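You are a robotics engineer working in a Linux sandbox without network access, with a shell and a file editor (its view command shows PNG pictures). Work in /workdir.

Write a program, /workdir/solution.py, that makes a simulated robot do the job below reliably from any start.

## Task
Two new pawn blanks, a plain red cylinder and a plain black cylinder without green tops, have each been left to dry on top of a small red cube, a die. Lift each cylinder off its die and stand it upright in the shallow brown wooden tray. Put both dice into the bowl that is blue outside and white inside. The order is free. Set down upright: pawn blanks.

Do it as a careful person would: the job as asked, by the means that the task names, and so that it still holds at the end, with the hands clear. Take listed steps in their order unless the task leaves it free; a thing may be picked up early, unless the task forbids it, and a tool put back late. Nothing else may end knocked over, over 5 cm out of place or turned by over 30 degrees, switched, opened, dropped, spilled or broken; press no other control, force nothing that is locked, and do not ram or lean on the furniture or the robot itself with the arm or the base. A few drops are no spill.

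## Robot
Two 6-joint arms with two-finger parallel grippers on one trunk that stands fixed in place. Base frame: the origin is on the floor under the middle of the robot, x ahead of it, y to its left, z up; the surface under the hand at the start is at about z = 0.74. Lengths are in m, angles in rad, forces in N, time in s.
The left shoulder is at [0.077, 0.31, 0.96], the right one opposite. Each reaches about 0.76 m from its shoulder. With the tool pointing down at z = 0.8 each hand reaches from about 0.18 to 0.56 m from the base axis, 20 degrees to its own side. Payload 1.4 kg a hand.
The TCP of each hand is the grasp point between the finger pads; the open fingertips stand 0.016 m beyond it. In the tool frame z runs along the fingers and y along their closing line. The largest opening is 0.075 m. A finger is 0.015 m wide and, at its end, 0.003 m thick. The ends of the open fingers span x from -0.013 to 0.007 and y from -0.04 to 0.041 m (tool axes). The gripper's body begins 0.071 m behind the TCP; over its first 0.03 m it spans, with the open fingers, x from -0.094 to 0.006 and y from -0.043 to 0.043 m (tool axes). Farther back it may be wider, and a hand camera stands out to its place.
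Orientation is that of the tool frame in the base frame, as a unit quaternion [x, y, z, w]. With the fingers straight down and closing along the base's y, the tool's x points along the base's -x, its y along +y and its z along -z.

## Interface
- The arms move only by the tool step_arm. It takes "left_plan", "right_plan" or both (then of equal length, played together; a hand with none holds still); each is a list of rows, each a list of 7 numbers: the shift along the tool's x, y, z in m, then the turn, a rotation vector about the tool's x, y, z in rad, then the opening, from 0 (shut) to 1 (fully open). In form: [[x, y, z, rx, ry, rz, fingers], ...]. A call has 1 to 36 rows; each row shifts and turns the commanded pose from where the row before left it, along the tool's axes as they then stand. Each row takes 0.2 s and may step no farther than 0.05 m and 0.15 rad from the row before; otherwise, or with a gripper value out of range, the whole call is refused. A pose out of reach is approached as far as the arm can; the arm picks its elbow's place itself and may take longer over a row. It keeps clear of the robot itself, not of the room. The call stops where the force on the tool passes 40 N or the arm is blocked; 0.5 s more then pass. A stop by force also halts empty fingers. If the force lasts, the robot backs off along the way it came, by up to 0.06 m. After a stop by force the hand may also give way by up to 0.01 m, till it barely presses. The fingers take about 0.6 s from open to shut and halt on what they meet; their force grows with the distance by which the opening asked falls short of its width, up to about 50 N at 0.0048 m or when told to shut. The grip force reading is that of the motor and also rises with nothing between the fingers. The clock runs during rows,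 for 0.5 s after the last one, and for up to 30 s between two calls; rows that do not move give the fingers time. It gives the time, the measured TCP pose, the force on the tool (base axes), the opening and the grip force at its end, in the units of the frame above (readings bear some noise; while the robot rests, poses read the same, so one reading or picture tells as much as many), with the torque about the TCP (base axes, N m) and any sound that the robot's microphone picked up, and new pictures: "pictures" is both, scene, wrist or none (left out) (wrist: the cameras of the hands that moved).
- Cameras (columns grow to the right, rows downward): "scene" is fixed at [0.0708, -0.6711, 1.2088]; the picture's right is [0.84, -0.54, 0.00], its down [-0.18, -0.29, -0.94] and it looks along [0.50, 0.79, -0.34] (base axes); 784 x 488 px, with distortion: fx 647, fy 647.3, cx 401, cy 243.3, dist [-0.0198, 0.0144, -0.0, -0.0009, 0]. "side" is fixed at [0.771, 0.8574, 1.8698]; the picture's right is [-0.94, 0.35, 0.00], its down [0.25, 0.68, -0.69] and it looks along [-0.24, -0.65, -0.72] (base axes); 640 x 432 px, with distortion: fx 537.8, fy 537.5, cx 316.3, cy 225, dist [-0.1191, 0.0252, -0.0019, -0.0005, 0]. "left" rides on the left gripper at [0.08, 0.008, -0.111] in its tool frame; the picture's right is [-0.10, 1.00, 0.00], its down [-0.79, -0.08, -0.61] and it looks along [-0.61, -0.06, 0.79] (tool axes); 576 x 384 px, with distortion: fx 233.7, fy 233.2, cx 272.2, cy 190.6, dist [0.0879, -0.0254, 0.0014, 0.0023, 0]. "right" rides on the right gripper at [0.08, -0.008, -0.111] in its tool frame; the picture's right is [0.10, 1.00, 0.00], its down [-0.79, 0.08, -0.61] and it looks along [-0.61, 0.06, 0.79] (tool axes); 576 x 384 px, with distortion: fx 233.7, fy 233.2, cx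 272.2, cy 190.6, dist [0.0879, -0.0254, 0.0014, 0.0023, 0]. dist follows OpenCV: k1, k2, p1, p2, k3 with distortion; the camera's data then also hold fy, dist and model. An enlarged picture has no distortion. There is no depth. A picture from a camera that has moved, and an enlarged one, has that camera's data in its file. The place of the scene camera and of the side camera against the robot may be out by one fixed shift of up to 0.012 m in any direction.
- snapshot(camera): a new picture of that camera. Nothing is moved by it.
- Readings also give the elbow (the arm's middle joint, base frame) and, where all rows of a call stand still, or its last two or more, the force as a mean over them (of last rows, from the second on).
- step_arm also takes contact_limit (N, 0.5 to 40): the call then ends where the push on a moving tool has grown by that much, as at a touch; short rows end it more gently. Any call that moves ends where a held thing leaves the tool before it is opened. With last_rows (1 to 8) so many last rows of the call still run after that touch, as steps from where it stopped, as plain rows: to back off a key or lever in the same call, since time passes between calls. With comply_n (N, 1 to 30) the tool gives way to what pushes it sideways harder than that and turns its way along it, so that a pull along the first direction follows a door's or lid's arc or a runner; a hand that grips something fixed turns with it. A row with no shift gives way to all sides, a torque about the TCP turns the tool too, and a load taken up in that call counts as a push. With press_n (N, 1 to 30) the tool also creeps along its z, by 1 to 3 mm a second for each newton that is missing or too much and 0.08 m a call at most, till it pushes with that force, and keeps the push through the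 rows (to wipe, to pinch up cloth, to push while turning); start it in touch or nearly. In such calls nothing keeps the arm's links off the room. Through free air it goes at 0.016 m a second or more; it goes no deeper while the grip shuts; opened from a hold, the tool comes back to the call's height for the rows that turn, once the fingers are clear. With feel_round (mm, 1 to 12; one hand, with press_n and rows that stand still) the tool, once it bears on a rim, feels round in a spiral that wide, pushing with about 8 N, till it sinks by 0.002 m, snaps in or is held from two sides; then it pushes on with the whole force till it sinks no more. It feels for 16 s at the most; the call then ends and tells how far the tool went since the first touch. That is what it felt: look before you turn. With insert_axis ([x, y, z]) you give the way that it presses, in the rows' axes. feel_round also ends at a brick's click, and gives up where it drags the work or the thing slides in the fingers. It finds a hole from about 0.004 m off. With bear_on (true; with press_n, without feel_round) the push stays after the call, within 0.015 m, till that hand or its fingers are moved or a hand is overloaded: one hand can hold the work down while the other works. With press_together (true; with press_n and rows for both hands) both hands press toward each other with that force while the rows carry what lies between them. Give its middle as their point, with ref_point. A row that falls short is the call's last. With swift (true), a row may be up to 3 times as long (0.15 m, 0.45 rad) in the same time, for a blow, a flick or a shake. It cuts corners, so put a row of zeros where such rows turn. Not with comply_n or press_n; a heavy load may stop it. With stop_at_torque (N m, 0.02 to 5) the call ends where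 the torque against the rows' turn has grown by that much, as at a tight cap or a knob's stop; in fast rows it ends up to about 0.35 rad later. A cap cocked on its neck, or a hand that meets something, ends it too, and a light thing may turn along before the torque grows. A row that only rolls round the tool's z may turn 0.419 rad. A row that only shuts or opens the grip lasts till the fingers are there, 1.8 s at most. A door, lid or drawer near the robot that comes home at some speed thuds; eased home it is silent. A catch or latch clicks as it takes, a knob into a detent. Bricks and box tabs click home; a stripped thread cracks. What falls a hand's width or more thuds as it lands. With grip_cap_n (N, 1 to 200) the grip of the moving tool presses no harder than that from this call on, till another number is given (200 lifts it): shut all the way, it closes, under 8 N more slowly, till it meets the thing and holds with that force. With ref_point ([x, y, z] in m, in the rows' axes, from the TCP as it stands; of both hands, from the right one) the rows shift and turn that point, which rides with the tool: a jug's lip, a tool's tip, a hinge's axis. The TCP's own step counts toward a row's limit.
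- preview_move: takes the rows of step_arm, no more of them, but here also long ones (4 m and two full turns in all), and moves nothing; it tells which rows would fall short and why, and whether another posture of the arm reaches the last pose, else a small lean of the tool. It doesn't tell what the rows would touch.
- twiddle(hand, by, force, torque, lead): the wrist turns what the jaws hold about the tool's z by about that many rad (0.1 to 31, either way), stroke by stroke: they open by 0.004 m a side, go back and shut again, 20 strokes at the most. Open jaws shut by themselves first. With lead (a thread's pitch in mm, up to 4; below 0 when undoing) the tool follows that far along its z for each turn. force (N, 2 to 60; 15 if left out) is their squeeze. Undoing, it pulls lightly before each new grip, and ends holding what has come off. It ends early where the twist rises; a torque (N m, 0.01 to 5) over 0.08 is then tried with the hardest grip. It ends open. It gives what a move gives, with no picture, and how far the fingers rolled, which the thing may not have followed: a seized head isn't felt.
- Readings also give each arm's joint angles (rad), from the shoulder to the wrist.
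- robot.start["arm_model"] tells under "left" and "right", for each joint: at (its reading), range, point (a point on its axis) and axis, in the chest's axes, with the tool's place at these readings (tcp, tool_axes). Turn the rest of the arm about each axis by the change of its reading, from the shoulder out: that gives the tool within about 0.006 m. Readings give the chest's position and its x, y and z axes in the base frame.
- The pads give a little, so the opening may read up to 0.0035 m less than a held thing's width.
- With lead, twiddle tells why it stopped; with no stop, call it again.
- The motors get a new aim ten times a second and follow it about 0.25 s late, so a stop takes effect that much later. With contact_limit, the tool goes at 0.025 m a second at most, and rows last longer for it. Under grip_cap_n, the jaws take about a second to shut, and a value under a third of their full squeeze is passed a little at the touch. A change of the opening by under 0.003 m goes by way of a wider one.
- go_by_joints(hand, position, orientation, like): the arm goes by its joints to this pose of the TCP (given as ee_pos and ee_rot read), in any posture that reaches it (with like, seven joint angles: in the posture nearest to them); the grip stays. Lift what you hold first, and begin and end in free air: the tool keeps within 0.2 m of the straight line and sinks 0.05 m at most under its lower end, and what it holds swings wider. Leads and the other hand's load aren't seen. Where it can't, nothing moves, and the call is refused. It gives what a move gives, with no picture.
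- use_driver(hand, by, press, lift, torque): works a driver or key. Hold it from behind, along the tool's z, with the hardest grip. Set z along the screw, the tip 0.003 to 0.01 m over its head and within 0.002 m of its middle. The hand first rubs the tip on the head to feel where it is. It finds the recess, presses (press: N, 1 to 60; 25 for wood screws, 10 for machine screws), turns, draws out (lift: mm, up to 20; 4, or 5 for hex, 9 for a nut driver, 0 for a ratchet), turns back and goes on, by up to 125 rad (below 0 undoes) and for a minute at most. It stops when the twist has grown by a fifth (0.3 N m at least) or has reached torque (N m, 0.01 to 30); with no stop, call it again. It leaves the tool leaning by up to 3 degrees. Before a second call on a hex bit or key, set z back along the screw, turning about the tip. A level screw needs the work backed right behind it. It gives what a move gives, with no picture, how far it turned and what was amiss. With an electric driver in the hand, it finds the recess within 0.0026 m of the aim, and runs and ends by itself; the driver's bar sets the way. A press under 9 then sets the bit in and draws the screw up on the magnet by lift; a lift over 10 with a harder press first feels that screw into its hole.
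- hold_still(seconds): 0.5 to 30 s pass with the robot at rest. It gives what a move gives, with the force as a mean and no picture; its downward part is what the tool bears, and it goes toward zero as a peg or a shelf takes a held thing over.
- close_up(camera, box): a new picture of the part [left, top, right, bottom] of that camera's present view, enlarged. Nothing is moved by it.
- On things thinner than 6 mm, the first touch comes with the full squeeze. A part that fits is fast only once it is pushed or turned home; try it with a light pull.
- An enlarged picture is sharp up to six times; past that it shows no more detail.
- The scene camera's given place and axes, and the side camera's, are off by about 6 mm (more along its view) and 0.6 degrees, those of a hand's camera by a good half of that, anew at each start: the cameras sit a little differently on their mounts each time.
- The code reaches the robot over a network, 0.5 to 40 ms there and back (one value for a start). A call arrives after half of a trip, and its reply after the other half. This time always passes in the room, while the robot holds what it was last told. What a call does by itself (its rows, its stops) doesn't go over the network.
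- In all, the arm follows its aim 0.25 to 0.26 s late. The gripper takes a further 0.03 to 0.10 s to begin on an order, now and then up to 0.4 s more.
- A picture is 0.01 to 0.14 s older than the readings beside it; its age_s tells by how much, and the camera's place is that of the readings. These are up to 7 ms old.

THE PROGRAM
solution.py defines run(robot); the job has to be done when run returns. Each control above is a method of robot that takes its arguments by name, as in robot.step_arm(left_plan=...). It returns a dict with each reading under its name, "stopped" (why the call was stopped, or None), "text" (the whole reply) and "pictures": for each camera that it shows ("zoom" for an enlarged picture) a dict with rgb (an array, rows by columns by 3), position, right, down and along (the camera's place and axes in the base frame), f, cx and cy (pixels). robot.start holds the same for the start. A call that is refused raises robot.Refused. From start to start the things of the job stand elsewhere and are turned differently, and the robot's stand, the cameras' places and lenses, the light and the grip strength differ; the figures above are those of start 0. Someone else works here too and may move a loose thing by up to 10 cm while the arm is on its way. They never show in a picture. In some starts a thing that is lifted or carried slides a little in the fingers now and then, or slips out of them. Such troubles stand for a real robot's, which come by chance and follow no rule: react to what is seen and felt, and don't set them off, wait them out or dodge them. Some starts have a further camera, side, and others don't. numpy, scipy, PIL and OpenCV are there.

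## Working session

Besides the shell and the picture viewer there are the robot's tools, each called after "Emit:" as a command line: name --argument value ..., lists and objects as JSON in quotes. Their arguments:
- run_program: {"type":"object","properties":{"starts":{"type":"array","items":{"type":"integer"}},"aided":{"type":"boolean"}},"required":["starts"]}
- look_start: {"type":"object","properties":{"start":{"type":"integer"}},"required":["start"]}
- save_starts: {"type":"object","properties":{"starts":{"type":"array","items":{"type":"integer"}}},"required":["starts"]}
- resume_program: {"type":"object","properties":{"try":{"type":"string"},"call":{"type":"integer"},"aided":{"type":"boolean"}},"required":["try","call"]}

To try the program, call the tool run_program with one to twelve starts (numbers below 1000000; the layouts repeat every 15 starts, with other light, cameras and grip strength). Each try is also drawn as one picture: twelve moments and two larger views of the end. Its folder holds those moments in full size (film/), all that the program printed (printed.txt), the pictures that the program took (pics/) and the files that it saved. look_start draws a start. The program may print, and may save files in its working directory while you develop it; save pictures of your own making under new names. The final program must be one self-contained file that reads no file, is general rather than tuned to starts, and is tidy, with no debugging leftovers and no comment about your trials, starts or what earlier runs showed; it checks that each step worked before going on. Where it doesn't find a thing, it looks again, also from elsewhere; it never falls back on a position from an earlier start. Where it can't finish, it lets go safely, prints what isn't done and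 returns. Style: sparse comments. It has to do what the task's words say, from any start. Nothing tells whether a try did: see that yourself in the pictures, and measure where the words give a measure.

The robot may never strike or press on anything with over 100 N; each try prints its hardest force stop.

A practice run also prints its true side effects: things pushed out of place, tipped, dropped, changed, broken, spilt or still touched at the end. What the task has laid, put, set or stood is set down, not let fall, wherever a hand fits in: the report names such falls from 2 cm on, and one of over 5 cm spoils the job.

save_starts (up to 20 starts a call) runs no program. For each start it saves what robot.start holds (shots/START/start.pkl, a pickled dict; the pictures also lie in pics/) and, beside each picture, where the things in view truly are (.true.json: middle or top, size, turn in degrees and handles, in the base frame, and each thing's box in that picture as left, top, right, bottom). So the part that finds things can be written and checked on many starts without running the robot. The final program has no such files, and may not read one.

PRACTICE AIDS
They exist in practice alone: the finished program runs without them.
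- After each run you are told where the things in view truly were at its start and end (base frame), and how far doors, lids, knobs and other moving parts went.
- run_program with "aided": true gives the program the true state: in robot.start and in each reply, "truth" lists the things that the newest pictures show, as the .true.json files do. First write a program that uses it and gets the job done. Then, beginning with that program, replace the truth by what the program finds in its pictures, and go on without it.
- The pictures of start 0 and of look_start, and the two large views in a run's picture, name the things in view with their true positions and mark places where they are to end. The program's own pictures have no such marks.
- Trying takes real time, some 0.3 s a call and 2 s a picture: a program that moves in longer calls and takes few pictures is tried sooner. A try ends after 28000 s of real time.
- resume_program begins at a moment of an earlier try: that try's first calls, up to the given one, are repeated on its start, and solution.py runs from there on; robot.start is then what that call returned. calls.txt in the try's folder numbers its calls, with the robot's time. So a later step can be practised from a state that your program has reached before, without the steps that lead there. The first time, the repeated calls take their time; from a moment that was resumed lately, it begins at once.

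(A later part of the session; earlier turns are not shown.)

```bash
cd /workdir && cat parts/c_view.py parts/d_fit.py
```

```text
def ramp(value, low, high):
    return np.clip((value - low) / (high - low), 0, 1)


def hull(points):
    return cv2.convexHull(points.astype(np.float32), returnPoints=False)[:, 0]


class View:
    """A picture with its camera, and its colours measured against the table's."""

    def __init__(self, name, picture, arm=None, whole=None):
        self.name, self.arm = name, arm
        self.rgb = cv2.GaussianBlur(picture["rgb"].astype(np.float32), (0, 0), 0.8)
        self.size = np.array(self.rgb.shape[1::-1])
        self.place, self.axes = camera_of(picture)
        self.focal = np.array([picture["f"], picture.get("fy", picture["f"])])
        self.centre = np.array([picture["cx"], picture["cy"]])
        self.dist = np.array(picture.get("dist", np.zeros(5)), float)
        self.tool = arm.reading if arm else (self.place, np.eye(3))
        self.width = arm.width if arm else 0.0
        self.mount = arm.mount if arm else np.zeros(3)
        self.error, self.covariance = np.zeros(6), np.diag(np.array([0.008] * 3 + [0.6 * DEG] * 3) ** 2)
        if source := arm or whole:
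            self.error, self.covariance = source.error, source.covariance
        logs = np.log(self.rgb + 8)
        tones = np.dstack([logs[..., 0] - logs[..., 1], logs[..., 1] - logs[..., 2], logs.max(axis=2)])
        self.table = self.table_tone(tones) if whole is None else whole.table
        warm, yellow, light = np.moveaxis(tones - self.table.astype(np.float32), 2, 0)
        light = np.exp(light)
        wood = ramp(warm, -0.11, -0.06) * ramp(warm, 0.5, 0.36) * ramp(yellow, -0.22, -0.12) * ramp(light, 0.22, 0.32)
        red = ramp(warm, 0.4, 0.7)
        black = ramp(light, 0.3, 0.2) * (1 - red)
        blue = ramp(yellow, -0.45, -0.65) * ramp(warm, -0.2, -0.35)
        white = ramp(yellow, -0.1, -0.19) * ramp(warm, -0.03, -0.09) * ramp(light, 0.35, 0.5)
        other = (1 - wood) * ramp(light, 0.75, 0.55) * (1 - blue)
        reddish = 0.65 * ramp(warm, 0.07, 0.22) + 0.35 * red
        self.cues = {
            "red": np.maximum(reddish, 0.7 * other) * (1 - black * ramp(warm, 0.3, 0.15)),
            "black": np.maximum(black, 0.7 * other * ramp(warm, 0.3, 0.1)),
            "tray": ramp(warm, 0.02, 0.12) * ramp(warm, 0.6, 0.4) * ramp(light, 0.2, 0.3) * ramp(yellow, -0.35, -0.25),
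            "bowl": np.maximum(blue, white),
            "white": white * ramp(yellow, -0.55, -0.38),
        }
        self.masks = {"red": red > 0.5, "reddish": warm > 0.18, "black": black > 0.5, "blue": blue > 0.5, "wood": wood > 0.5}
        self.hand = self.hidden()

    def learn(self, error, covariance):
        self.error, self.covariance = error, covariance
        if self.arm:
            self.arm.error, self.arm.covariance = error, covariance

    def cue(self, name, scale):
        """The red cue comes with the pips of a die closed over."""
        if name != "red":
            return self.cues[name]
        radius = min(int(0.0017 * scale + 0.5), 12)
        if radius not in self.cues:
            self.cues[radius] = cv2.morphologyEx(self.cues[name].astype(np.float32), cv2.MORPH_CLOSE, disc(radius))
        return self.cues[radius]

    def table_tone(self, tones):
        grid = np.stack(np.meshgrid(np.linspace(0.25, 0.8, 40), np.linspace(-0.4, 0.4, 50), TABLE), -1).reshape(-1, 3)
        pixels = self.pixels(grid)
        pixels = pixels[self.inside(pixels)].astype(int)
        found = tones[pixels[:, 1], pixels[:, 0]]
        found = found[(np.abs(found[:, 0] - 0.17) < 0.15) & (np.abs(found[:, 1] - 0.32) < 0.2) & (found[:, 2] > 4.4)]
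        if len(found) < 20:
            return np.array([0.17, 0.29, 5.3])
        found = found[found[:, 0] < np.percentile(found[:, 0], 25) + 0.05]
        return np.median(found, axis=0)

    def camera(self, error=None):
        error = self.error if error is None else error
        tcp, axes = self.tool
        spin = turn(error[3:])
        return tcp + error[:3] + spin @ (self.place + axes @ self.mount - tcp), self.axes @ spin.T

    def flat(self, points, error=None):
        place, axes = self.camera(error)
        seen = (np.atleast_2d(points) - place) @ axes.T
        return seen[:, :2] / np.maximum(seen[:, 2:], 0.005)

    def distort(self, flat):
        k1, k2, p1, p2, _ = self.dist
        x, y = flat.T
        r = np.minimum(x * x + y * y, 2.5)
        gain = 1 + k1 * r + k2 * r * r
        bent = np.stack([x * gain + 2 * p1 * x * y + p2 * (r + 2 * x * x), y * gain + p1 * (r + 2 * y * y) + 2 * p2 * x * y], 1)
        return bent * self.focal + self.centre

    def pixels(self, points, error=None):
        return self.distort(self.flat(points, error))

    def rays(self, pixels):
        pixels = np.atleast_2d(pixels)
        flat = (pixels - self.centre) / self.focal
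        for _ in range(8):
            flat = flat + (pixels - self.distort(flat)) / self.focal
        return np.c_[flat, np.ones(len(flat))] @ self.camera()[1]

    def on_plane(self, pixels, height):
        place, rays = self.camera()[0], self.rays(pixels)
        return place + rays * ((height - place[2]) / np.minimum(rays[:, 2], -0.02))[:, None]

    def scale(self, point):
        place, axes = self.camera()
        return self.focal[0] / max((point - place) @ axes[2], 0.02)

    def inside(self, pixels, margin=2):
        return ((pixels >= margin) & (pixels <= self.size - 1 - margin)).all(axis=-1)

    def from_tool(self, points):
        tcp, axes = self.tool
        return tcp + self.error[:3] + np.asarray(points) @ (turn(self.error[3:]) @ axes).T

    def silhouette(self, points, error=None):
        flat = self.flat(points, error)
        corners = flat[hull(flat)]
        steps = np.linspace(0, 1, 6, endpoint=False)[:, None, None]
        line = (corners + steps * (np.roll(corners, -1, 0) - corners)).swapaxes(0, 1).reshape(-1, 2)
        mask = np.zeros(self.rgb.shape[:2], np.uint8)
        cv2.fillPoly(mask, [np.clip(self.distort(line) * 8, -8e4, 8e4).round().astype(np.int32)], 1, shift=3)
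        return mask > 0

    def hidden(self):
        """Pixels that the hand itself covers."""
        mask = np.zeros(self.rgb.shape[:2], bool)
        if self.arm:
            for side in (-1, 1):
                for pair in zip(FINGER, FINGER[1:]):
                    box = [(x, side * (self.width / 2 + y), z) for z, front, back, thick in pair
                           for x in (front, back + 0.001) for y in (-0.0005, thick + 0.0015)]
                    mask |= self.silhouette(self.from_tool(box))
            mask |= self.silhouette(self.from_tool([(x, y, z) for x in (-0.094, 0.012) for y in (-0.06, 0.06) for z in (-0.055, -0.11)]))
        return mask

    def fingertips(self):
        """Where the two fingertips show, or None if the background hides one."""
        found = []
        for side in (-1, 1):
            tip = FINGERTIP * [1, side, 1] + [0, side * self.width / 2, 0]
            here, ahead = self.pixels(self.from_tool([tip, tip + [0.0008, 0, 0.0006]]))
            span = np.arange(-110, 111) / 10
            across = (ahead - here) @ [[0, 1], [-1, 0]]
            grid = here - span[:, None, None] * (ahead - here) + span[None, :, None] * across
            light = sample(self.rgb.max(axis=2), grid)
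            dim, bright = np.percentile(light, [2, 60])
            dark = light < (dim + bright) / 2
            count, labels, stats, _ = cv2.connectedComponentsWithStats(dark.astype(np.uint8))
            if count < 2 or not self.inside(grid).all():
                return None
            best = 1 + np.argmax(stats[1:, 4])
            top = stats[best, 1]
            if not 0 < top < 180 or top + stats[best, 3] < len(span):
                return None
            near, far = (np.nonzero(labels[top + depth] == best)[0] for depth in (12, 35))
            if not (15 < len(near) < 50 and len(near) <= len(far) < 75) or near[0] == 0 or near[-1] == len(span) - 1:
                return None
            found.append((tip, here - span[top] * (ahead - here) + span[near].mean() * across))
        return found

    def calibrate(self):
        """Find how the hand camera sits on its mount, from the open fingertips."""
        found = self.fingertips()
        if found:
            tips, pixels = map(np.array, zip(*found))

            def misses(mount):
                self.mount = mount
                return (self.pixels(self.from_tool(tips)) - pixels).ravel() / self.scale(self.from_tool(tips[0]))

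            result = least_squares(lambda mount: 1000 * misses(mount), np.zeros(3))
            if np.abs(result.fun).max() < 0.6 and np.linalg.norm(result.x) < 0.025:
                self.arm.mount, self.arm.calibrated = result.x, True


def sample(image, pixels):
    pixels = pixels.astype(np.float32)
    return cv2.remap(image.astype(np.float32, copy=False), pixels[..., 0], pixels[..., 1], cv2.INTER_LINEAR, borderMode=cv2.BORDER_REPLICATE)


def rings(profile, count=48):
    angles = np.linspace(0, 2 * np.pi, count, endpoint=False)
    return np.array([(r * np.cos(a), r * np.sin(a), z) for r, z in profile for a in angles])


def subdivide(line, count):
    steps = np.arange((len(line) - 1) * count + 1) / count
    return np.stack([np.interp(steps, np.arange(len(line)), column) for column in np.transpose(line)], 1)


def rounded_box(half, radius):
    ball = rings([(radius * np.cos(a), radius * np.sin(a)) for a in np.array([-90, -55, -20, 20, 55, 90]) * DEG], 12)
    ball = ball @ about(2, 15 * DEG)
    return ball + np.sign(ball.round(9)) * (np.array(half) - radius)


DIE_POINTS = rounded_box([DIE / 2] * 3, 0.0017)
PAWN_POINTS = rings([(PAWN_RADIUS, -PAWN_LENGTH / 2), (PAWN_RADIUS, PAWN_LENGTH / 2)])
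TRAY_POINTS = rounded_box([*TRAY_HALF, TRAY_HEIGHT / 2], 0.003) + [0, 0, TRAY_HEIGHT / 2]
BOWL_POINTS, BOWL_RIM = rings(BOWL_OUTSIDE), rings(BOWL_OUTSIDE[-1:], 90)
BOWL_FLOOR = rings([(0.028, 0.012), (0.028, 0.024)])
BOWL_WALL = subdivide(np.array(BOWL_INSIDE), 5)


class Thing:
    """kind: tray, bowl, die, or a pawn that is stacked, standing or lying; pose: x, y, yaw; base: what it rests on."""

    def __init__(self, kind, pose, colour="red", base=TABLE):
        self.kind, self.colour, self.base = kind, colour, base
        self.pose = np.array(pose, float)
        self.small = kind not in ("tray", "bowl")
        self.quality, self.doubt = 0.0, 0.005
        self.sighting = None

    @property
    def foot(self):
        return np.array([self.pose[0], self.pose[1], self.base])

    @property
    def pawn(self):
        return self.small and self.kind != "die"

    def __str__(self):
        return f"{self.colour} pawn blank" if self.pawn else self.kind

    def gap(self, point):
        return np.linalg.norm(self.pose[:2] - point[:2])

    def local(self, points):
        return (points - self.foot) @ about(2, self.pose[2])

    def holds(self, point):
        """Whether this tray or bowl has the point within its walls."""
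        if self.kind == "bowl":
            return self.gap(point) < 0.05
        return bool((np.abs(self.local(point)[:2]) < TRAY_HALF - TRAY_WALL).all())

    def distance(self, points):
        """From each point to the thing's surface; what lies under an overhang counts as touching."""
        local = self.local(points)
        radius, height = np.hypot(local[:, 0], local[:, 1]), local[:, 2]
        if self.kind == "bowl":
            gaps = np.hypot(np.maximum(radius - BOWL_RADIUS, 0), np.maximum(height - BOWL_HEIGHT, 0))
            inner = radius < BOWL_WALL[-1, 0]
            radius, height = radius[inner], height[inner]
            gaps[inner] = np.hypot(radius[:, None] - BOWL_WALL[3:, 0], height[:, None] - BOWL_WALL[3:, 1]).min(axis=1)
            gaps[inner] *= np.sign(height - np.interp(radius, *BOWL_WALL.T))
            return gaps
        if self.kind == "tray":
            out = np.abs(local[:, :2]) - TRAY_HALF + TRAY_WALL / 2
            aside = np.abs(np.linalg.norm(np.maximum(out, 0), axis=1) + np.minimum(out.max(axis=1), 0)) - TRAY_WALL / 2
            over = height - TRAY_HEIGHT
        elif self.kind == "lying":
            aside, over = np.abs(local[:, 0]) - PAWN_LENGTH / 2, np.hypot(local[:, 1], height - PAWN_RADIUS) - PAWN_RADIUS
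        else:
            aside = radius - (PAWN_RADIUS if self.kind == "standing" else 0.0105)
            over = height - {"die": DIE, "standing": PAWN_LENGTH, "stacked": DIE + PAWN_LENGTH}[self.kind]
        return np.hypot(np.maximum(aside, 0), np.maximum(over, 0)) + np.minimum(np.maximum(aside, over), 0)

    def parts(self):
        """Convex parts in the thing's own frame, each with the colour cue that shows it."""
        die = (DIE_POINTS + [0, 0, DIE / 2], "red")
        return {
            "tray": [(TRAY_POINTS, "tray")],
            "bowl": [(BOWL_RIM, "white")],
            "die": [die],
            "stacked": [(PAWN_POINTS + [0, 0, DIE + PAWN_LENGTH / 2], self.colour), die],
            "standing": [(PAWN_POINTS + [0, 0, PAWN_LENGTH / 2], self.colour)],
            "lying": [(PAWN_POINTS[:, ::-1] + [0, 0, PAWN_RADIUS], self.colour)],
        }[self.kind]

    def placed(self, points, pose=None):
        x, y, yaw = self.pose if pose is None else pose
        return points @ about(2, yaw).T + [x, y, self.base]

    def points(self):
        return self.placed(BOWL_POINTS if self.kind == "bowl" else np.vstack([points for points, _ in self.parts()]))


def outline(view, points, world, error, count):
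    """Evenly spread points on a convex part's silhouette, with their pixels and outward normals."""
    flat = view.flat(world, error)
    order = hull(flat)
    after = np.roll(order, -1)
    lengths = np.linalg.norm(flat[after] - flat[order], axis=1) + 1e-12
    ends = np.cumsum(lengths)
    along = (np.arange(count) + 0.5) / count * ends[-1]
    edge = np.searchsorted(ends, along)
    share = (1 - (ends[edge] - along) / lengths[edge])[:, None]
    first, second = order[edge], after[edge]
    spots = world[first] + share * (world[second] - world[first])
    pixels = view.pixels(spots, error)
    tangents = view.pixels(spots + 0.01 * (world[second] - world[first]), error) - pixels
    normals = tangents[:, ::-1] * [1, -1] / (np.linalg.norm(tangents, axis=1, keepdims=True) + 1e-12)
    normals *= np.sign(((pixels - pixels.mean(axis=0)) * normals).sum(axis=1, keepdims=True))
    return points[first] + share * (points[second] - points[first]), pixels, normals


def edge_offsets(view, cue, pixels, normals, reach, gloss):
    """How far out along each normal the thing ends, and how clearly.

    Glossy sides mirror the table, so the sharp step of the edge may lie up to gloss beyond the end of the cue.
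    """
    reach, gloss = 2 * int(reach), 2 * int(gloss) + 4
    steps = np.arange(-reach - gloss, reach + 7) / 2
    line = pixels[:, None] + steps[None, :, None] * normals[:, None]
    shown, colours = sample(cue, line), sample(view.rgb, line)
    at = np.arange(gloss, gloss + 2 * reach + 1)
    inside = np.max([shown[:, at - back] for back in range(2, gloss + 1, 2)], axis=0)
    drop = inside - (shown[:, at + 2] + shown[:, at + 4] + shown[:, at + 6]) / 3
    change = np.linalg.norm(colours[:, at + 2] - colours[:, at - 2], axis=2)
    best = np.argmax(drop * change * (1 - 0.45 * (steps[at] / (reach / 2 + 1)) ** 2), axis=1)
    change *= np.abs(np.arange(len(at)) - best[:, None]) <= 3
    change = np.maximum(change - 0.6 * change.max(axis=1, keepdims=True), 0) + 1e-9 * (at == at[best][:, None])
    return change @ steps[at] / change.sum(axis=1), drop[np.arange(len(best)), best]


def disc(radius):
    return cv2.getStructuringElement(cv2.MORPH_ELLIPSE, (2 * int(radius) + 1,) * 2)


GLOSS = {"red": 0.002, "black": 0.0018, "tray": 0.001, "white": 0.0}


def fit(view, parts, place, start, mean, prior, reach, slop):
    """Fit place(points, x) to the picture's edges; x ends with the camera's error.

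    Returns x, its covariance and the share of the visible outline that lies on an edge.
    """
    scale = view.scale(place(parts[0][0], start).mean(axis=0))
    noise = np.hypot(0.4, slop * scale)
    # One more unknown goes in front: how far blur moves all edges inward.
    x, mean = np.r_[BLUR, start], np.r_[BLUR, mean]
    stiffness = np.linalg.inv(block_diag(np.hypot(0.3, slop * scale / 2) ** 2, prior))
    for wide in [w for w in reach * 0.7 ** np.arange(12) if w > 3 + noise] + [3 + noise] * 3:
        found, covered, total = [], view.hand, 0
        for points, cue in parts:
            world = place(points, x[1:])
            spots, pixels, normals = outline(view, points, world, x[-6:], 90)
            column, row = np.clip(pixels + 1.5 * normals, 0, view.size - 1).round().astype(int).T
            free = view.inside(pixels, 4) & ~covered[row, column]
            if len(parts) > 1 and not found:
                covered = covered | view.silhouette(world, x[-6:])
                if cue == parts[1][1]:
                    free &= ~view.silhouette(place(parts[1][0], x[1:]), x[-6:])[row, column]
            offsets, clear = edge_offsets(view, view.cue(cue, scale), pixels, normals, wide, GLOSS[cue] * scale)
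            keep = free & (clear > 0.3)
            total += free.sum()
            found.append((spots[keep], pixels[keep] + offsets[keep, None] * normals[keep], normals[keep]))
        spots, edges, normals = (np.vstack(column) for column in zip(*found))
        if len(spots) < 10:
            return start, prior, 0.0

        def misses(x):
            return ((view.pixels(place(spots, x[1:]), x[-6:]) - edges) * normals).sum(axis=1) - x[0]

        miss = misses(x)
        slope = np.stack([(misses(x + 1e-5 * unit) - miss) / 1e-5 for unit in np.eye(len(x))], 1)
        step, spread = np.zeros(len(x)), max(noise, wide / 3 - 0.65)
        for _ in range(3):
            weights = 1 / (1 + ((miss + slope @ step) / (1.5 * spread)) ** 2) / (8 * spread**2)
            covariance = np.linalg.inv(stiffness + slope.T @ (weights[:, None] * slope))
            step = covariance @ (stiffness @ (mean - x) - slope.T @ (weights * miss))
        x = x + step
    return x[1:], covariance[1:, 1:], np.exp(-0.5 * (misses(x) / (0.3 + 1.5 * noise)) ** 2).sum() / max(total, 45)
```

```bash
cd /workdir && cat parts/e_world.py parts/f_plan.py
```

```text
def blobs(view, mask, height, smallest, largest):
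    """Patches of the mask that lie in the work area and have a fitting size in square metres."""
    count, labels, stats, middles = cv2.connectedComponentsWithStats(mask.astype(np.uint8))
    for label in np.nonzero(stats[1:, 4] >= 8)[0] + 1:
        spot = view.on_plane(middles[label], height)[0]
        if 0.15 < spot[0] < 0.88 and abs(spot[1]) < 0.5 and smallest < stats[label, 4] / view.scale(spot) ** 2 < largest:
            yield labels == label, middles[label], spot


def centroid(mask):
    moments = cv2.moments(mask.astype(np.uint8))
    return np.array([moments["m10"], moments["m01"]]) / max(moments["m00"], 1)


def grown(mask, radius):
    return cv2.dilate(mask.astype(np.uint8), disc(radius)) > 0


def share(mask, region):
    return (mask & region).sum() / max(region.sum(), 1)


class World:
    """Where the tray, the bowl, the pawn blanks and the loose dice were last seen."""

    def __init__(self):
        self.tray = self.bowl = self.held = None
        self.pieces = []

    @property
    def things(self):
        return [thing for thing in (self.tray, self.bowl, *self.pieces) if thing]

    def floor(self, point):
        if self.tray and self.tray.holds(point):
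            return TABLE + TRAY_FLOOR
        if self.bowl and self.bowl.holds(point):
            return TABLE + np.interp(self.bowl.gap(point) + DIE / 2, *BOWL_WALL.T)
        return TABLE

    def in_place(self, piece):
        container = self.tray if piece.pawn else self.bowl
        return piece.kind in ("standing", "die") and container is not None and container.holds(piece.foot)

    def match(self, view, thing, reach, known=None):
        """Fit the thing from its present pose; known is where it was seen before, if it has stayed there."""
        anchored = known is not None and known.gap(thing.foot) < 0.018 + 1.5 * known.doubt
        mean = np.r_[known.pose[:2] if anchored else thing.pose[:2], thing.pose[2], view.error]
        prior = np.zeros((9, 9))
        prior[:3, :3] = np.diag([known.doubt if anchored else 0.05] * 2 + [0.6]) ** 2
        prior[3:, 3:] = view.covariance
        x, covariance, met = fit(view, thing.parts(), lambda points, x: thing.placed(points, x[:3]),
                                 np.r_[thing.pose, view.error], mean, prior, reach, 0.00015 if thing.small else 0.0007)
        strain = (x - mean)[3:] @ np.linalg.solve(view.covariance, (x - mean)[3:])
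        thing.pose, thing.sighting = x[:3], (x[3:], covariance[3:, 3:])
        thing.doubt = np.clip(np.sqrt(covariance[0, 0] + covariance[1, 1]), 0.005, 0.02)
        thing.quality = met * np.exp(-max(strain - 6, 0) / 40)
        return thing

    def container_guesses(self, view, kind):
        height = TABLE + (0.013 if kind == "tray" else 0.055)
        mask = cv2.morphologyEx(((view.cues[kind] > 0.6) & ~view.hand).astype(np.uint8), cv2.MORPH_OPEN, disc(1))
        for blob, _, _ in blobs(view, mask, height, 0.0015, 0.035):
            rim = np.argwhere(blob & grown(~blob, 1))[:, ::-1]
            (x, y), sides, angle = cv2.minAreaRect(view.on_plane(rim, height)[:, :2].astype(np.float32))
            if kind == "tray":
                yield from ((x, y, (angle + 90 * (sides[0] < sides[1]) + extra) * DEG) for extra in (0, 35, -35, 90))
            elif share(view.masks["blue"], blob) > 0.01:
                yield x, y, 0
        if kind == "bowl":
            for _, _, spot in blobs(view, view.masks["blue"] & ~view.hand, height, 0.0008, 0.012):
                away = (spot - view.camera()[0])[:2]
                yield *(spot[:2] + 0.045 * away / np.linalg.norm(away)), 0

    def find_container(self, view, kind):
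        known = getattr(self, kind)
        own = (view.cues[kind] > 0.15) | view.masks["red"] | view.masks["black"]
        telling = view.cues[kind] > 0.6 if kind == "tray" else view.masks["blue"]
        fits = []
        for pose in [*([known.pose] if known else []), *self.container_guesses(view, kind)]:
            thing = Thing(kind, pose)
            self.match(view, thing, min(0.03 * view.scale(thing.foot), 50), known)
            whole = view.silhouette(thing.points(), thing.sighting[0])
            body, ring = whole & ~view.hand, grown(whole, 6) & ~grown(whole, 2) & ~view.hand
            thing.quality *= min(1, 1.15 * share(own, body)) ** 2 * min(1, 1.15 * share(~telling, ring)) ** 2
            shown = share(body, whole) * view.inside(view.pixels(thing.points())).mean()
            stayed = bool(known) and known.gap(thing.foot) < 0.015 + known.doubt and (
                kind == "bowl" or abs(wrap(thing.pose[2] - known.pose[2], np.pi)) < 12 * DEG)
            if share(telling, body) > 0.01 and (thing.quality > 0.45 and shown > 0.5 if stayed else thing.quality > 0.6 and shown > 0.7):
                fits.append((thing.quality + 0.12 * stayed, thing))
        if not fits:
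            return None
        best = max(fits, key=lambda option: option[0])[1]
        view.learn(*best.sighting)
        for piece in self.pieces:
            if known and known.holds(piece.foot):
                change = wrap(best.pose[2] - known.pose[2], np.pi) if kind == "tray" else 0.0
                piece.pose = np.r_[best.pose[:2] + (about(2, change) @ (piece.foot - known.foot))[:2], piece.pose[2] + change]
        setattr(self, kind, best)
        return best

    def bowl_mouth(self, view):
        return view.silhouette(self.bowl.placed(rings(BOWL_INSIDE[-1:]))) & ~view.hand

    def bowl_floor_shown(self, view):
        floor = self.bowl.placed(BOWL_FLOOR)
        return view.inside(view.pixels(floor)).all() * share(self.bowl_mouth(view), view.silhouette(floor))

    def count_dice(self, view):
        """Enter the dice in the bowl by their red area, since they may touch; the rim may hide known ones."""
        red = cv2.morphologyEx(view.masks["reddish"].astype(np.uint8), cv2.MORPH_CLOSE, disc(0.002 * view.scale(self.bowl.foot)))
        red = (red > 0) & ~grown(~self.bowl_mouth(view), 0.003 * view.scale(self.bowl.foot))
        base = TABLE + BOWL_INSIDE[0][1]
        spot = view.on_plane(centroid(red), base + DIE / 2)[0] if red.any() else self.bowl.foot
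        single = np.mean([view.silhouette(Thing("die", [*spot[:2], yaw * DEG], base=base).points()).sum() for yaw in (0, 30, 60)])
        dice = [Thing("die", [*spot[:2], 0], base=base) for least in (0.35, 1.12) if red.sum() > least * single]
        others = [piece for piece in self.pieces if not self.bowl.holds(piece.foot)]
        if len(others) + len(dice) < len(self.pieces) and self.bowl_floor_shown(view) < 0.97:
            return []
        self.pieces = others + dice
        return dice

    def guesses(self, view, colour, blob, middle):
        """Each way a piece could make this patch of colour."""
        options = [(kind, colour) for kind in ("stacked", "standing", "lying")]
        for kind, shade in options + ([("die", "red"), ("stacked", "black")] if colour == "red" else []):
            for yaw in {"standing": (0,), "lying": range(0, 180, 20)}.get(kind, (0, 30, 60)):
                thing = Thing(kind, [0, 0, yaw * DEG], shade)
                points = np.vstack([points for points, cue in thing.parts() if cue == colour])
                height = (points[:, 2].min() + points[:, 2].max()) / 2
                for _ in range(2):
                    thing.pose[:2] = view.on_plane(middle, thing.base + height)[0, :2]
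                    thing.base = self.floor(thing.foot)
                shown = view.silhouette(thing.placed(points)) & ~view.hand
                overlap = (shown & blob).sum() / (shown | blob).sum()
                if overlap > 0.35 and (kind != "stacked" or thing.base == TABLE):
                    yield overlap, thing

    def find_pieces(self, view, around=None):
        """The pieces that show outside the bowl."""
        found = []
        hidden = view.hand | (self.bowl_mouth(view) if self.bowl else False)
        for colour in ("red", "black"):
            for blob, middle, spot in blobs(view, view.masks[colour] & ~hidden, TABLE + 0.018, 0.00005, 0.0014):
                if spot[0] > 0.78 or around and around.gap(spot) > 0.045:
                    continue
                blob = cv2.morphologyEx(blob.astype(np.uint8), cv2.MORPH_CLOSE, disc(min(0.002 * view.scale(spot), 12))) > 0
                tried = []
                for _, thing in sorted(self.guesses(view, colour, blob, centroid(blob)), key=lambda guess: -guess[0]):
                    if tried.count((thing.kind, thing.colour)) < (2 if thing.kind == "lying" else 3):
                        tried.append((thing.kind, thing.colour))
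                        found.append(self.judge(view, thing))
        chosen = []
        for thing in sorted(found, key=lambda thing: -thing.quality):
            body = view.silhouette(thing.points(), thing.sighting[0])
            if thing.quality > 0.42 and all(share(taken, body) < 0.4 and share(body, taken) < 0.4 for _, taken in chosen):
                chosen.append((thing, body))
        return [thing for thing, _ in chosen]

    def judge(self, view, thing):
        """Fit a guess, and rate it by its edges, its colours and the plain ground around it."""
        known, scale = self.same_as(thing), view.scale(thing.foot)
        self.match(view, thing, max(0.0035 * scale, 3), known)
        body = np.zeros_like(view.hand)
        for points, colour in thing.parts():
            part = view.silhouette(thing.placed(points), thing.sighting[0]) & ~body
            own = view.masks["reddish" if body.any() else colour]
            body |= part
            thing.quality *= min(1, 1.8 * share(own, part & ~view.hand))
            thing.quality *= (1 - share(view.masks["black" if colour == "red" else "red"] & ~own, part & ~view.hand)) ** 0.5
        ring = grown(body, min(0.003 * scale + 2, 15)) & ~grown(body, 0.0004 * scale + 1) & ~view.hand
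        thing.quality *= (1 - share(view.masks["red"] | view.masks["black"], ring)) ** 2
        thing.quality *= min(1, 0.25 + share(view.masks["wood"], ring))
        thing.quality *= 1.0 if known else 0.96
        return thing

    def same_as(self, thing):
        """The known piece that a sighting shows unchanged, if there is one."""
        like = [piece for piece in self.pieces
                if (piece.kind, piece.colour) == (thing.kind, thing.colour) and piece.gap(thing.foot) < 0.025]
        return min(like, key=lambda piece: piece.gap(thing.foot), default=None)

    def note(self, thing, taken=()):
        """Enter a sighting, in place of what it contradicts; returns the piece as it is now kept."""
        if thing.pawn:
            known = next((piece for piece in self.pieces if piece.pawn and piece.colour == thing.colour), None)
            if known in taken or self.held and self.held.pawn and self.held.colour == thing.colour:
                return None
        else:
            dice = [piece for piece in self.pieces if piece.kind == "die" and piece not in taken]
            known = min(dice, key=lambda piece: piece.gap(thing.foot), default=None)
            if self.dice() < 2 and (known is None or known.gap(thing.foot) > 0.02):
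                known = None
            elif known is None or known.gap(thing.foot) > 0.14:
                return None
        if known is None:
            self.pieces.append(known := thing)
        vars(known).update(vars(thing))
        if known.kind == "stacked" and self.dice() > 2:
            self.pieces.remove(min((piece for piece in self.pieces if piece.kind == "die"), key=lambda die: die.gap(known.foot), default=known))
        return known

    def dice(self):
        return sum(piece.kind in ("die", "stacked") for piece in (*self.pieces, self.held) if piece)

    def missing(self):
        colours = [piece.colour for piece in (*self.pieces, self.held) if piece and piece.pawn]
        return ([kind for kind in ("tray", "bowl") if getattr(self, kind) is None] + ["die"] * (2 - self.dice())
                + [f"{colour} pawn blank" for colour in ("red", "black") if colour not in colours])


def hand_points(opening):
    fingers = [(x, side * (opening / 2 + y), z) for z, front, back, thick in subdivide(np.array(FINGER), 3)
               for x in np.linspace(front, back, 4) for y in (0, thick) for side in (-1, 1)]
    body = [(x, y, z) for x in (-0.094, -0.04, 0.007) for y in np.linspace(-0.043, 0.043, 5) for z in (-0.071, -0.085, -0.1)]
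    bracket = [(x, y, -0.107) for x in (0.025, 0.045, 0.065) for y in (-0.025, 0, 0.025)]
    camera = [(0.087 + 0.02 * np.cos(a), y, -0.12 + 0.02 * np.sin(a)) for a in np.arange(8) * np.pi / 4 for y in (-0.025, 0, 0.025)]
    return np.array(fingers + body + bracket + camera)


HAND = {opening: hand_points(opening) for opening in (0.046, 0.036, RELEASE_OPENING)}


def room(things, points):
    return min((thing.distance(points).min() for thing in things), default=1.0)


def awkwardness(arm, position, axes, hand, things):
    """What it costs to have the hand in this pose: nothing with ample reach and clearance."""
    spare = arm.spare(position, axes)
    if spare < 0.005:
        return np.inf
    points = position + hand @ axes.T
    gaps = [(points[hand[:, 2] < -0.03, 2].min() - TABLE, 16)]
    gaps += [(thing.distance(points).min(), 4 if thing.kind == "die" else 16) for thing in things if thing.gap(position) < 0.26]
    if min(gaps)[0] < -0.002:
        return np.inf
    return sum(weight * max(1 - gap / 0.02, 0) ** 3 for gap, weight in gaps) + max(1 - spare / 0.02, 0)


def cheapest(options, extra):
    """The best of the options, each a cost and details; extra(*details) adds to the cost."""
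    best = np.inf, None
    for cost, *details in sorted(options, key=lambda option: option[0]):
        if cost >= best[0]:
            break
        cost += extra(*details)
        if cost < best[0]:
            best = cost, details
    return best


def grasp_pose(piece, heading, tilt):
    """The fingertips on either side of the piece, a little above what it rests on."""
    axes = tool_axes(heading, tilt)
    upright = piece.kind in ("stacked", "standing")
    position = piece.foot - axes @ ((-0.002, 0, 0.006) if upright else (-0.001, 0, 0.011))
    if piece.kind == "lying" and abs(wrap(heading - piece.pose[2], np.pi)) < 45 * DEG:
        position -= 0.004 * level(heading)
    tips = {"stacked": DIE + 0.007, "standing": 0.007, "lying": 0.0035, "die": 0.004}[piece.kind]
    position[2] = piece.base + tips - min(axes[2] @ (x, 0, 0.016) for x in (-0.006, 0.006))
    return position, axes


class Grip:
    """How a piece sits in a hand: its middle and its axes in the tool frame."""

    def __init__(self, arm, piece, position, axes):
        self.arm, self.piece = arm, piece
        self.shape = PAWN_POINTS if piece.pawn else DIE_POINTS
        heading = attitude(axes)[0]
        height = {"stacked": DIE + PAWN_LENGTH / 2, "standing": PAWN_LENGTH / 2, "lying": PAWN_RADIUS, "die": DIE / 2}[piece.kind]
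        self.middle = (piece.foot + height * UP - position) @ axes * [1, 0, 1]
        self.by_ends = piece.kind == "lying" and abs(wrap(heading - piece.pose[2], np.pi)) > 45 * DEG
        own = np.eye(3) if piece.kind != "lying" else about(0 if self.by_ends else 1, np.pi / 2)
        self.axes = axes.T @ about(2, heading) @ own
        self.width = PAWN_LENGTH if self.by_ends else 2 * PAWN_RADIUS if piece.pawn else DIE

    @property
    def points(self):
        return self.shape @ self.axes.T + self.middle

    @property
    def upright(self):
        """The tool's tilt at which the piece stands upright."""
        return wrap(np.arctan2(self.axes[0, 2], self.axes[2, 2]), np.pi)

    @property
    def opening(self):
        return 0.046 if self.by_ends else RELEASE_OPENING

    def holding(self):
        return self.width - 0.0045 < self.arm.width < self.width + 0.0025

    def resting(self, spot, heading, tilt):
        """The tool's pose with the piece set down on the spot."""
        axes = tool_axes(heading, tilt)
        position = spot - axes @ self.middle
        position[2] = spot[2] - (self.points @ axes[2]).min()
        return position, axes


def plan_release(world, grip, ground, kind):
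    """Cost and (spot, heading, tilt) for leaving the held piece as kind on the ground: tray, bowl or table."""
    arm, container = grip.arm, getattr(world, ground, None)
    things = [thing for thing in world.things if thing is not grip.piece]
    others = [thing for thing in things if thing.small]
    if ground == "tray":
        spots = [((abs(u) - 0.031) ** 2 / 0.02**2 + (v / 0.018) ** 2, container.placed(np.array([u, v, TRAY_FLOOR])))
                 for u in (-0.042, -0.031, -0.016, 0, 0.016, 0.031, 0.042) for v in (-0.022, -0.012, 0, 0.012, 0.022)]
    elif ground == "bowl":
        spots = [(abs(out - 0.013) / 0.02 + drop / 0.002, container.foot + out * level(angle) + (BOWL_INSIDE[0][1] + drop) * UP)
                 for out in (0, 0.013, 0.02) for angle in arm.links.bearing(container.foot) + np.arange(8 if out else 1) * np.pi / 4
                 for drop in (0, 0.008, 0.016, 0.03)]
    else:
        spots = [(3 * np.linalg.norm([x - 0.38, y - 0.12 * arm.sign]), np.array([x, y, TABLE]))
                 for x in np.arange(0.32, 0.47, 0.035) for y in np.arange(-0.24, 0.25, 0.04)]
        spots = [(cost, spot) for cost, spot in spots if room(things, spot[None] + 0.02 * UP) > 0.055]
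    if kind == "standing":
        tilts = [] if grip.by_ends else [((lean / 5) ** 2, grip.upright + lean * DEG) for lean in (0, 3, -3, 6, -6, 10, -10, 14, -14)]
    elif kind == "lying" and not grip.by_ends:
        tilts = [(0, wrap(grip.upright + np.pi / 2, np.pi))]
    else:
        tilts = [(abs(wrap(tilt * DEG - grip.upright, np.pi / 2)), tilt * DEG) for tilt in range(18, 48, 4)] + [(0, grip.upright)]
    swings = {"table": np.arange(-100, 101, 20), "tray": np.arange(-45, 46, 15), "bowl": np.arange(-25, 26, 25)}[ground] * DEG
    wanted = np.pi / 2 * grip.by_ends
    options = []
    for cost, spot in spots:
        # The far side is filled first, so that the hand need not reach over anything later.
        cost += 6 * (0.05 - (spot - container.foot) @ level(arm.links.bearing(spot))) if container else 0
        cost += sum(8 * max(1 - piece.distance(spot[None] + 0.01 * UP)[0] / 0.032, 0) ** 2 * (piece.pawn or piece.gap(spot) < 0.021) for piece in others)
        for swing in swings:
            turned = (abs(swing) - wanted) ** 2 * (4 if kind == "lying" else 0.3 if ground == "table" else 1.5)
            options += [(cost + turned + leaning, spot, arm.links.bearing(spot) + swing, tilt) for leaning, tilt in tilts]
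    return cheapest(options, lambda *place: awkwardness(arm, *grip.resting(*place), HAND[grip.opening], things))


def plan_delivery(world, grip, aside=False):
    """Cost, ground, kind and place: where the piece belongs or, if the grip won't do for that, a spot to take it anew."""
    ways = [(0, "bowl", "die"), (60, "table", "die")]
    if grip.piece.pawn:
        ways = [(0, "tray", "standing"), (12, "table", "standing"), (24, "table", "lying")]
    best = np.inf, None, None, None
    for extra, ground, kind in ways[aside:]:
        if extra < best[0]:
            cost, place = plan_release(world, grip, ground, kind)
            if cost + extra < best[0]:
                best = cost + extra, ground, kind, place
    return best


def plan_grasp(world, arms, piece):
    """Cost and (arm, heading, tilt, opening), with an eye to the delivery."""
    options, deliveries = [], {}
    for arm in arms:
        bearing = arm.links.bearing(piece.foot)
        if piece.kind in ("stacked", "standing"):
            headings = [(0, bearing + swing * DEG) for swing in range(-90, 91, 15)]
        else:
            headings = [((skew / 12) ** 2, piece.pose[2] + (quarter + skew) * DEG) for quarter in range(0, 360, 90) for skew in (-12, -6, 0, 6, 12)]
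        for cost, heading in headings:
            swing = wrap(heading - bearing)
            cost += swing**2 + 0.4 * (arm is not arms[0]) + 4 * np.linalg.norm((piece.foot - arm.links.base)[:2])
            options += [(cost + ((tilt - 30) / 14) ** 2 + narrow, arm, bearing + swing, tilt * DEG, opening)
                        for tilt in range(18, 49, 3) for narrow, opening in ((0, 0.046), (0.8, 0.036)) if abs(swing) < 1.9]
    things = [thing for thing in world.things if thing is not piece]

    def extra(arm, heading, tilt, opening):
        pose = grasp_pose(piece, heading, tilt)
        cost = awkwardness(arm, *pose, HAND[opening], things)
        grip = Grip(arm, piece, *pose)
        if cost == np.inf or opening < grip.width + 0.012:
            return np.inf
        key = arm, piece.pawn and tilt, grip.by_ends
        if key not in deliveries:
            deliveries[key] = plan_delivery(world, grip)[0]
        return cost + deliveries[key]

    return cheapest(options, extra)


def route(arm, position, axes, height):
    """Poses that lead straight up to the height and then across to the goal, or to the point above it."""
    (here, now), (heading, tilt) = arm.pose, attitude(axes)
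    first = np.r_[here[:2], max(here[2], height), attitude(now)]
    last = np.r_[position[:2], max(position[2], height), heading, tilt]
    count = int(max(np.linalg.norm((last - first)[:3]) / 0.03, np.abs(last - first)[3:].max() / 0.14)) + 1
    return [arm.within_reach(way[:3], tool_axes(*way[3:])) for way in np.linspace(first, last, count + 1)]


def vantage(arm, point, heading, distance, wanted):
    """A pose that shows the point clear of the fingers, at a slant as near to the wanted one as the arm allows."""
    options = []
    for slant in np.arange(16, 66, 3) * DEG:
        axes = tool_axes(heading, slant - 17 * DEG)
        position = point + distance * (np.cos(slant) * UP - np.sin(slant) * level(heading)) - axes @ arm.camera[0]
        position[2] = max(position[2], TRAVEL_HEIGHT)
        reached = position[0] > 0.25 and arm.spare(position, axes) > 0.008
        options.append((abs(slant - wanted) - 2 * reached, position, axes))
    return min(options, key=lambda option: option[0])[1:]
```

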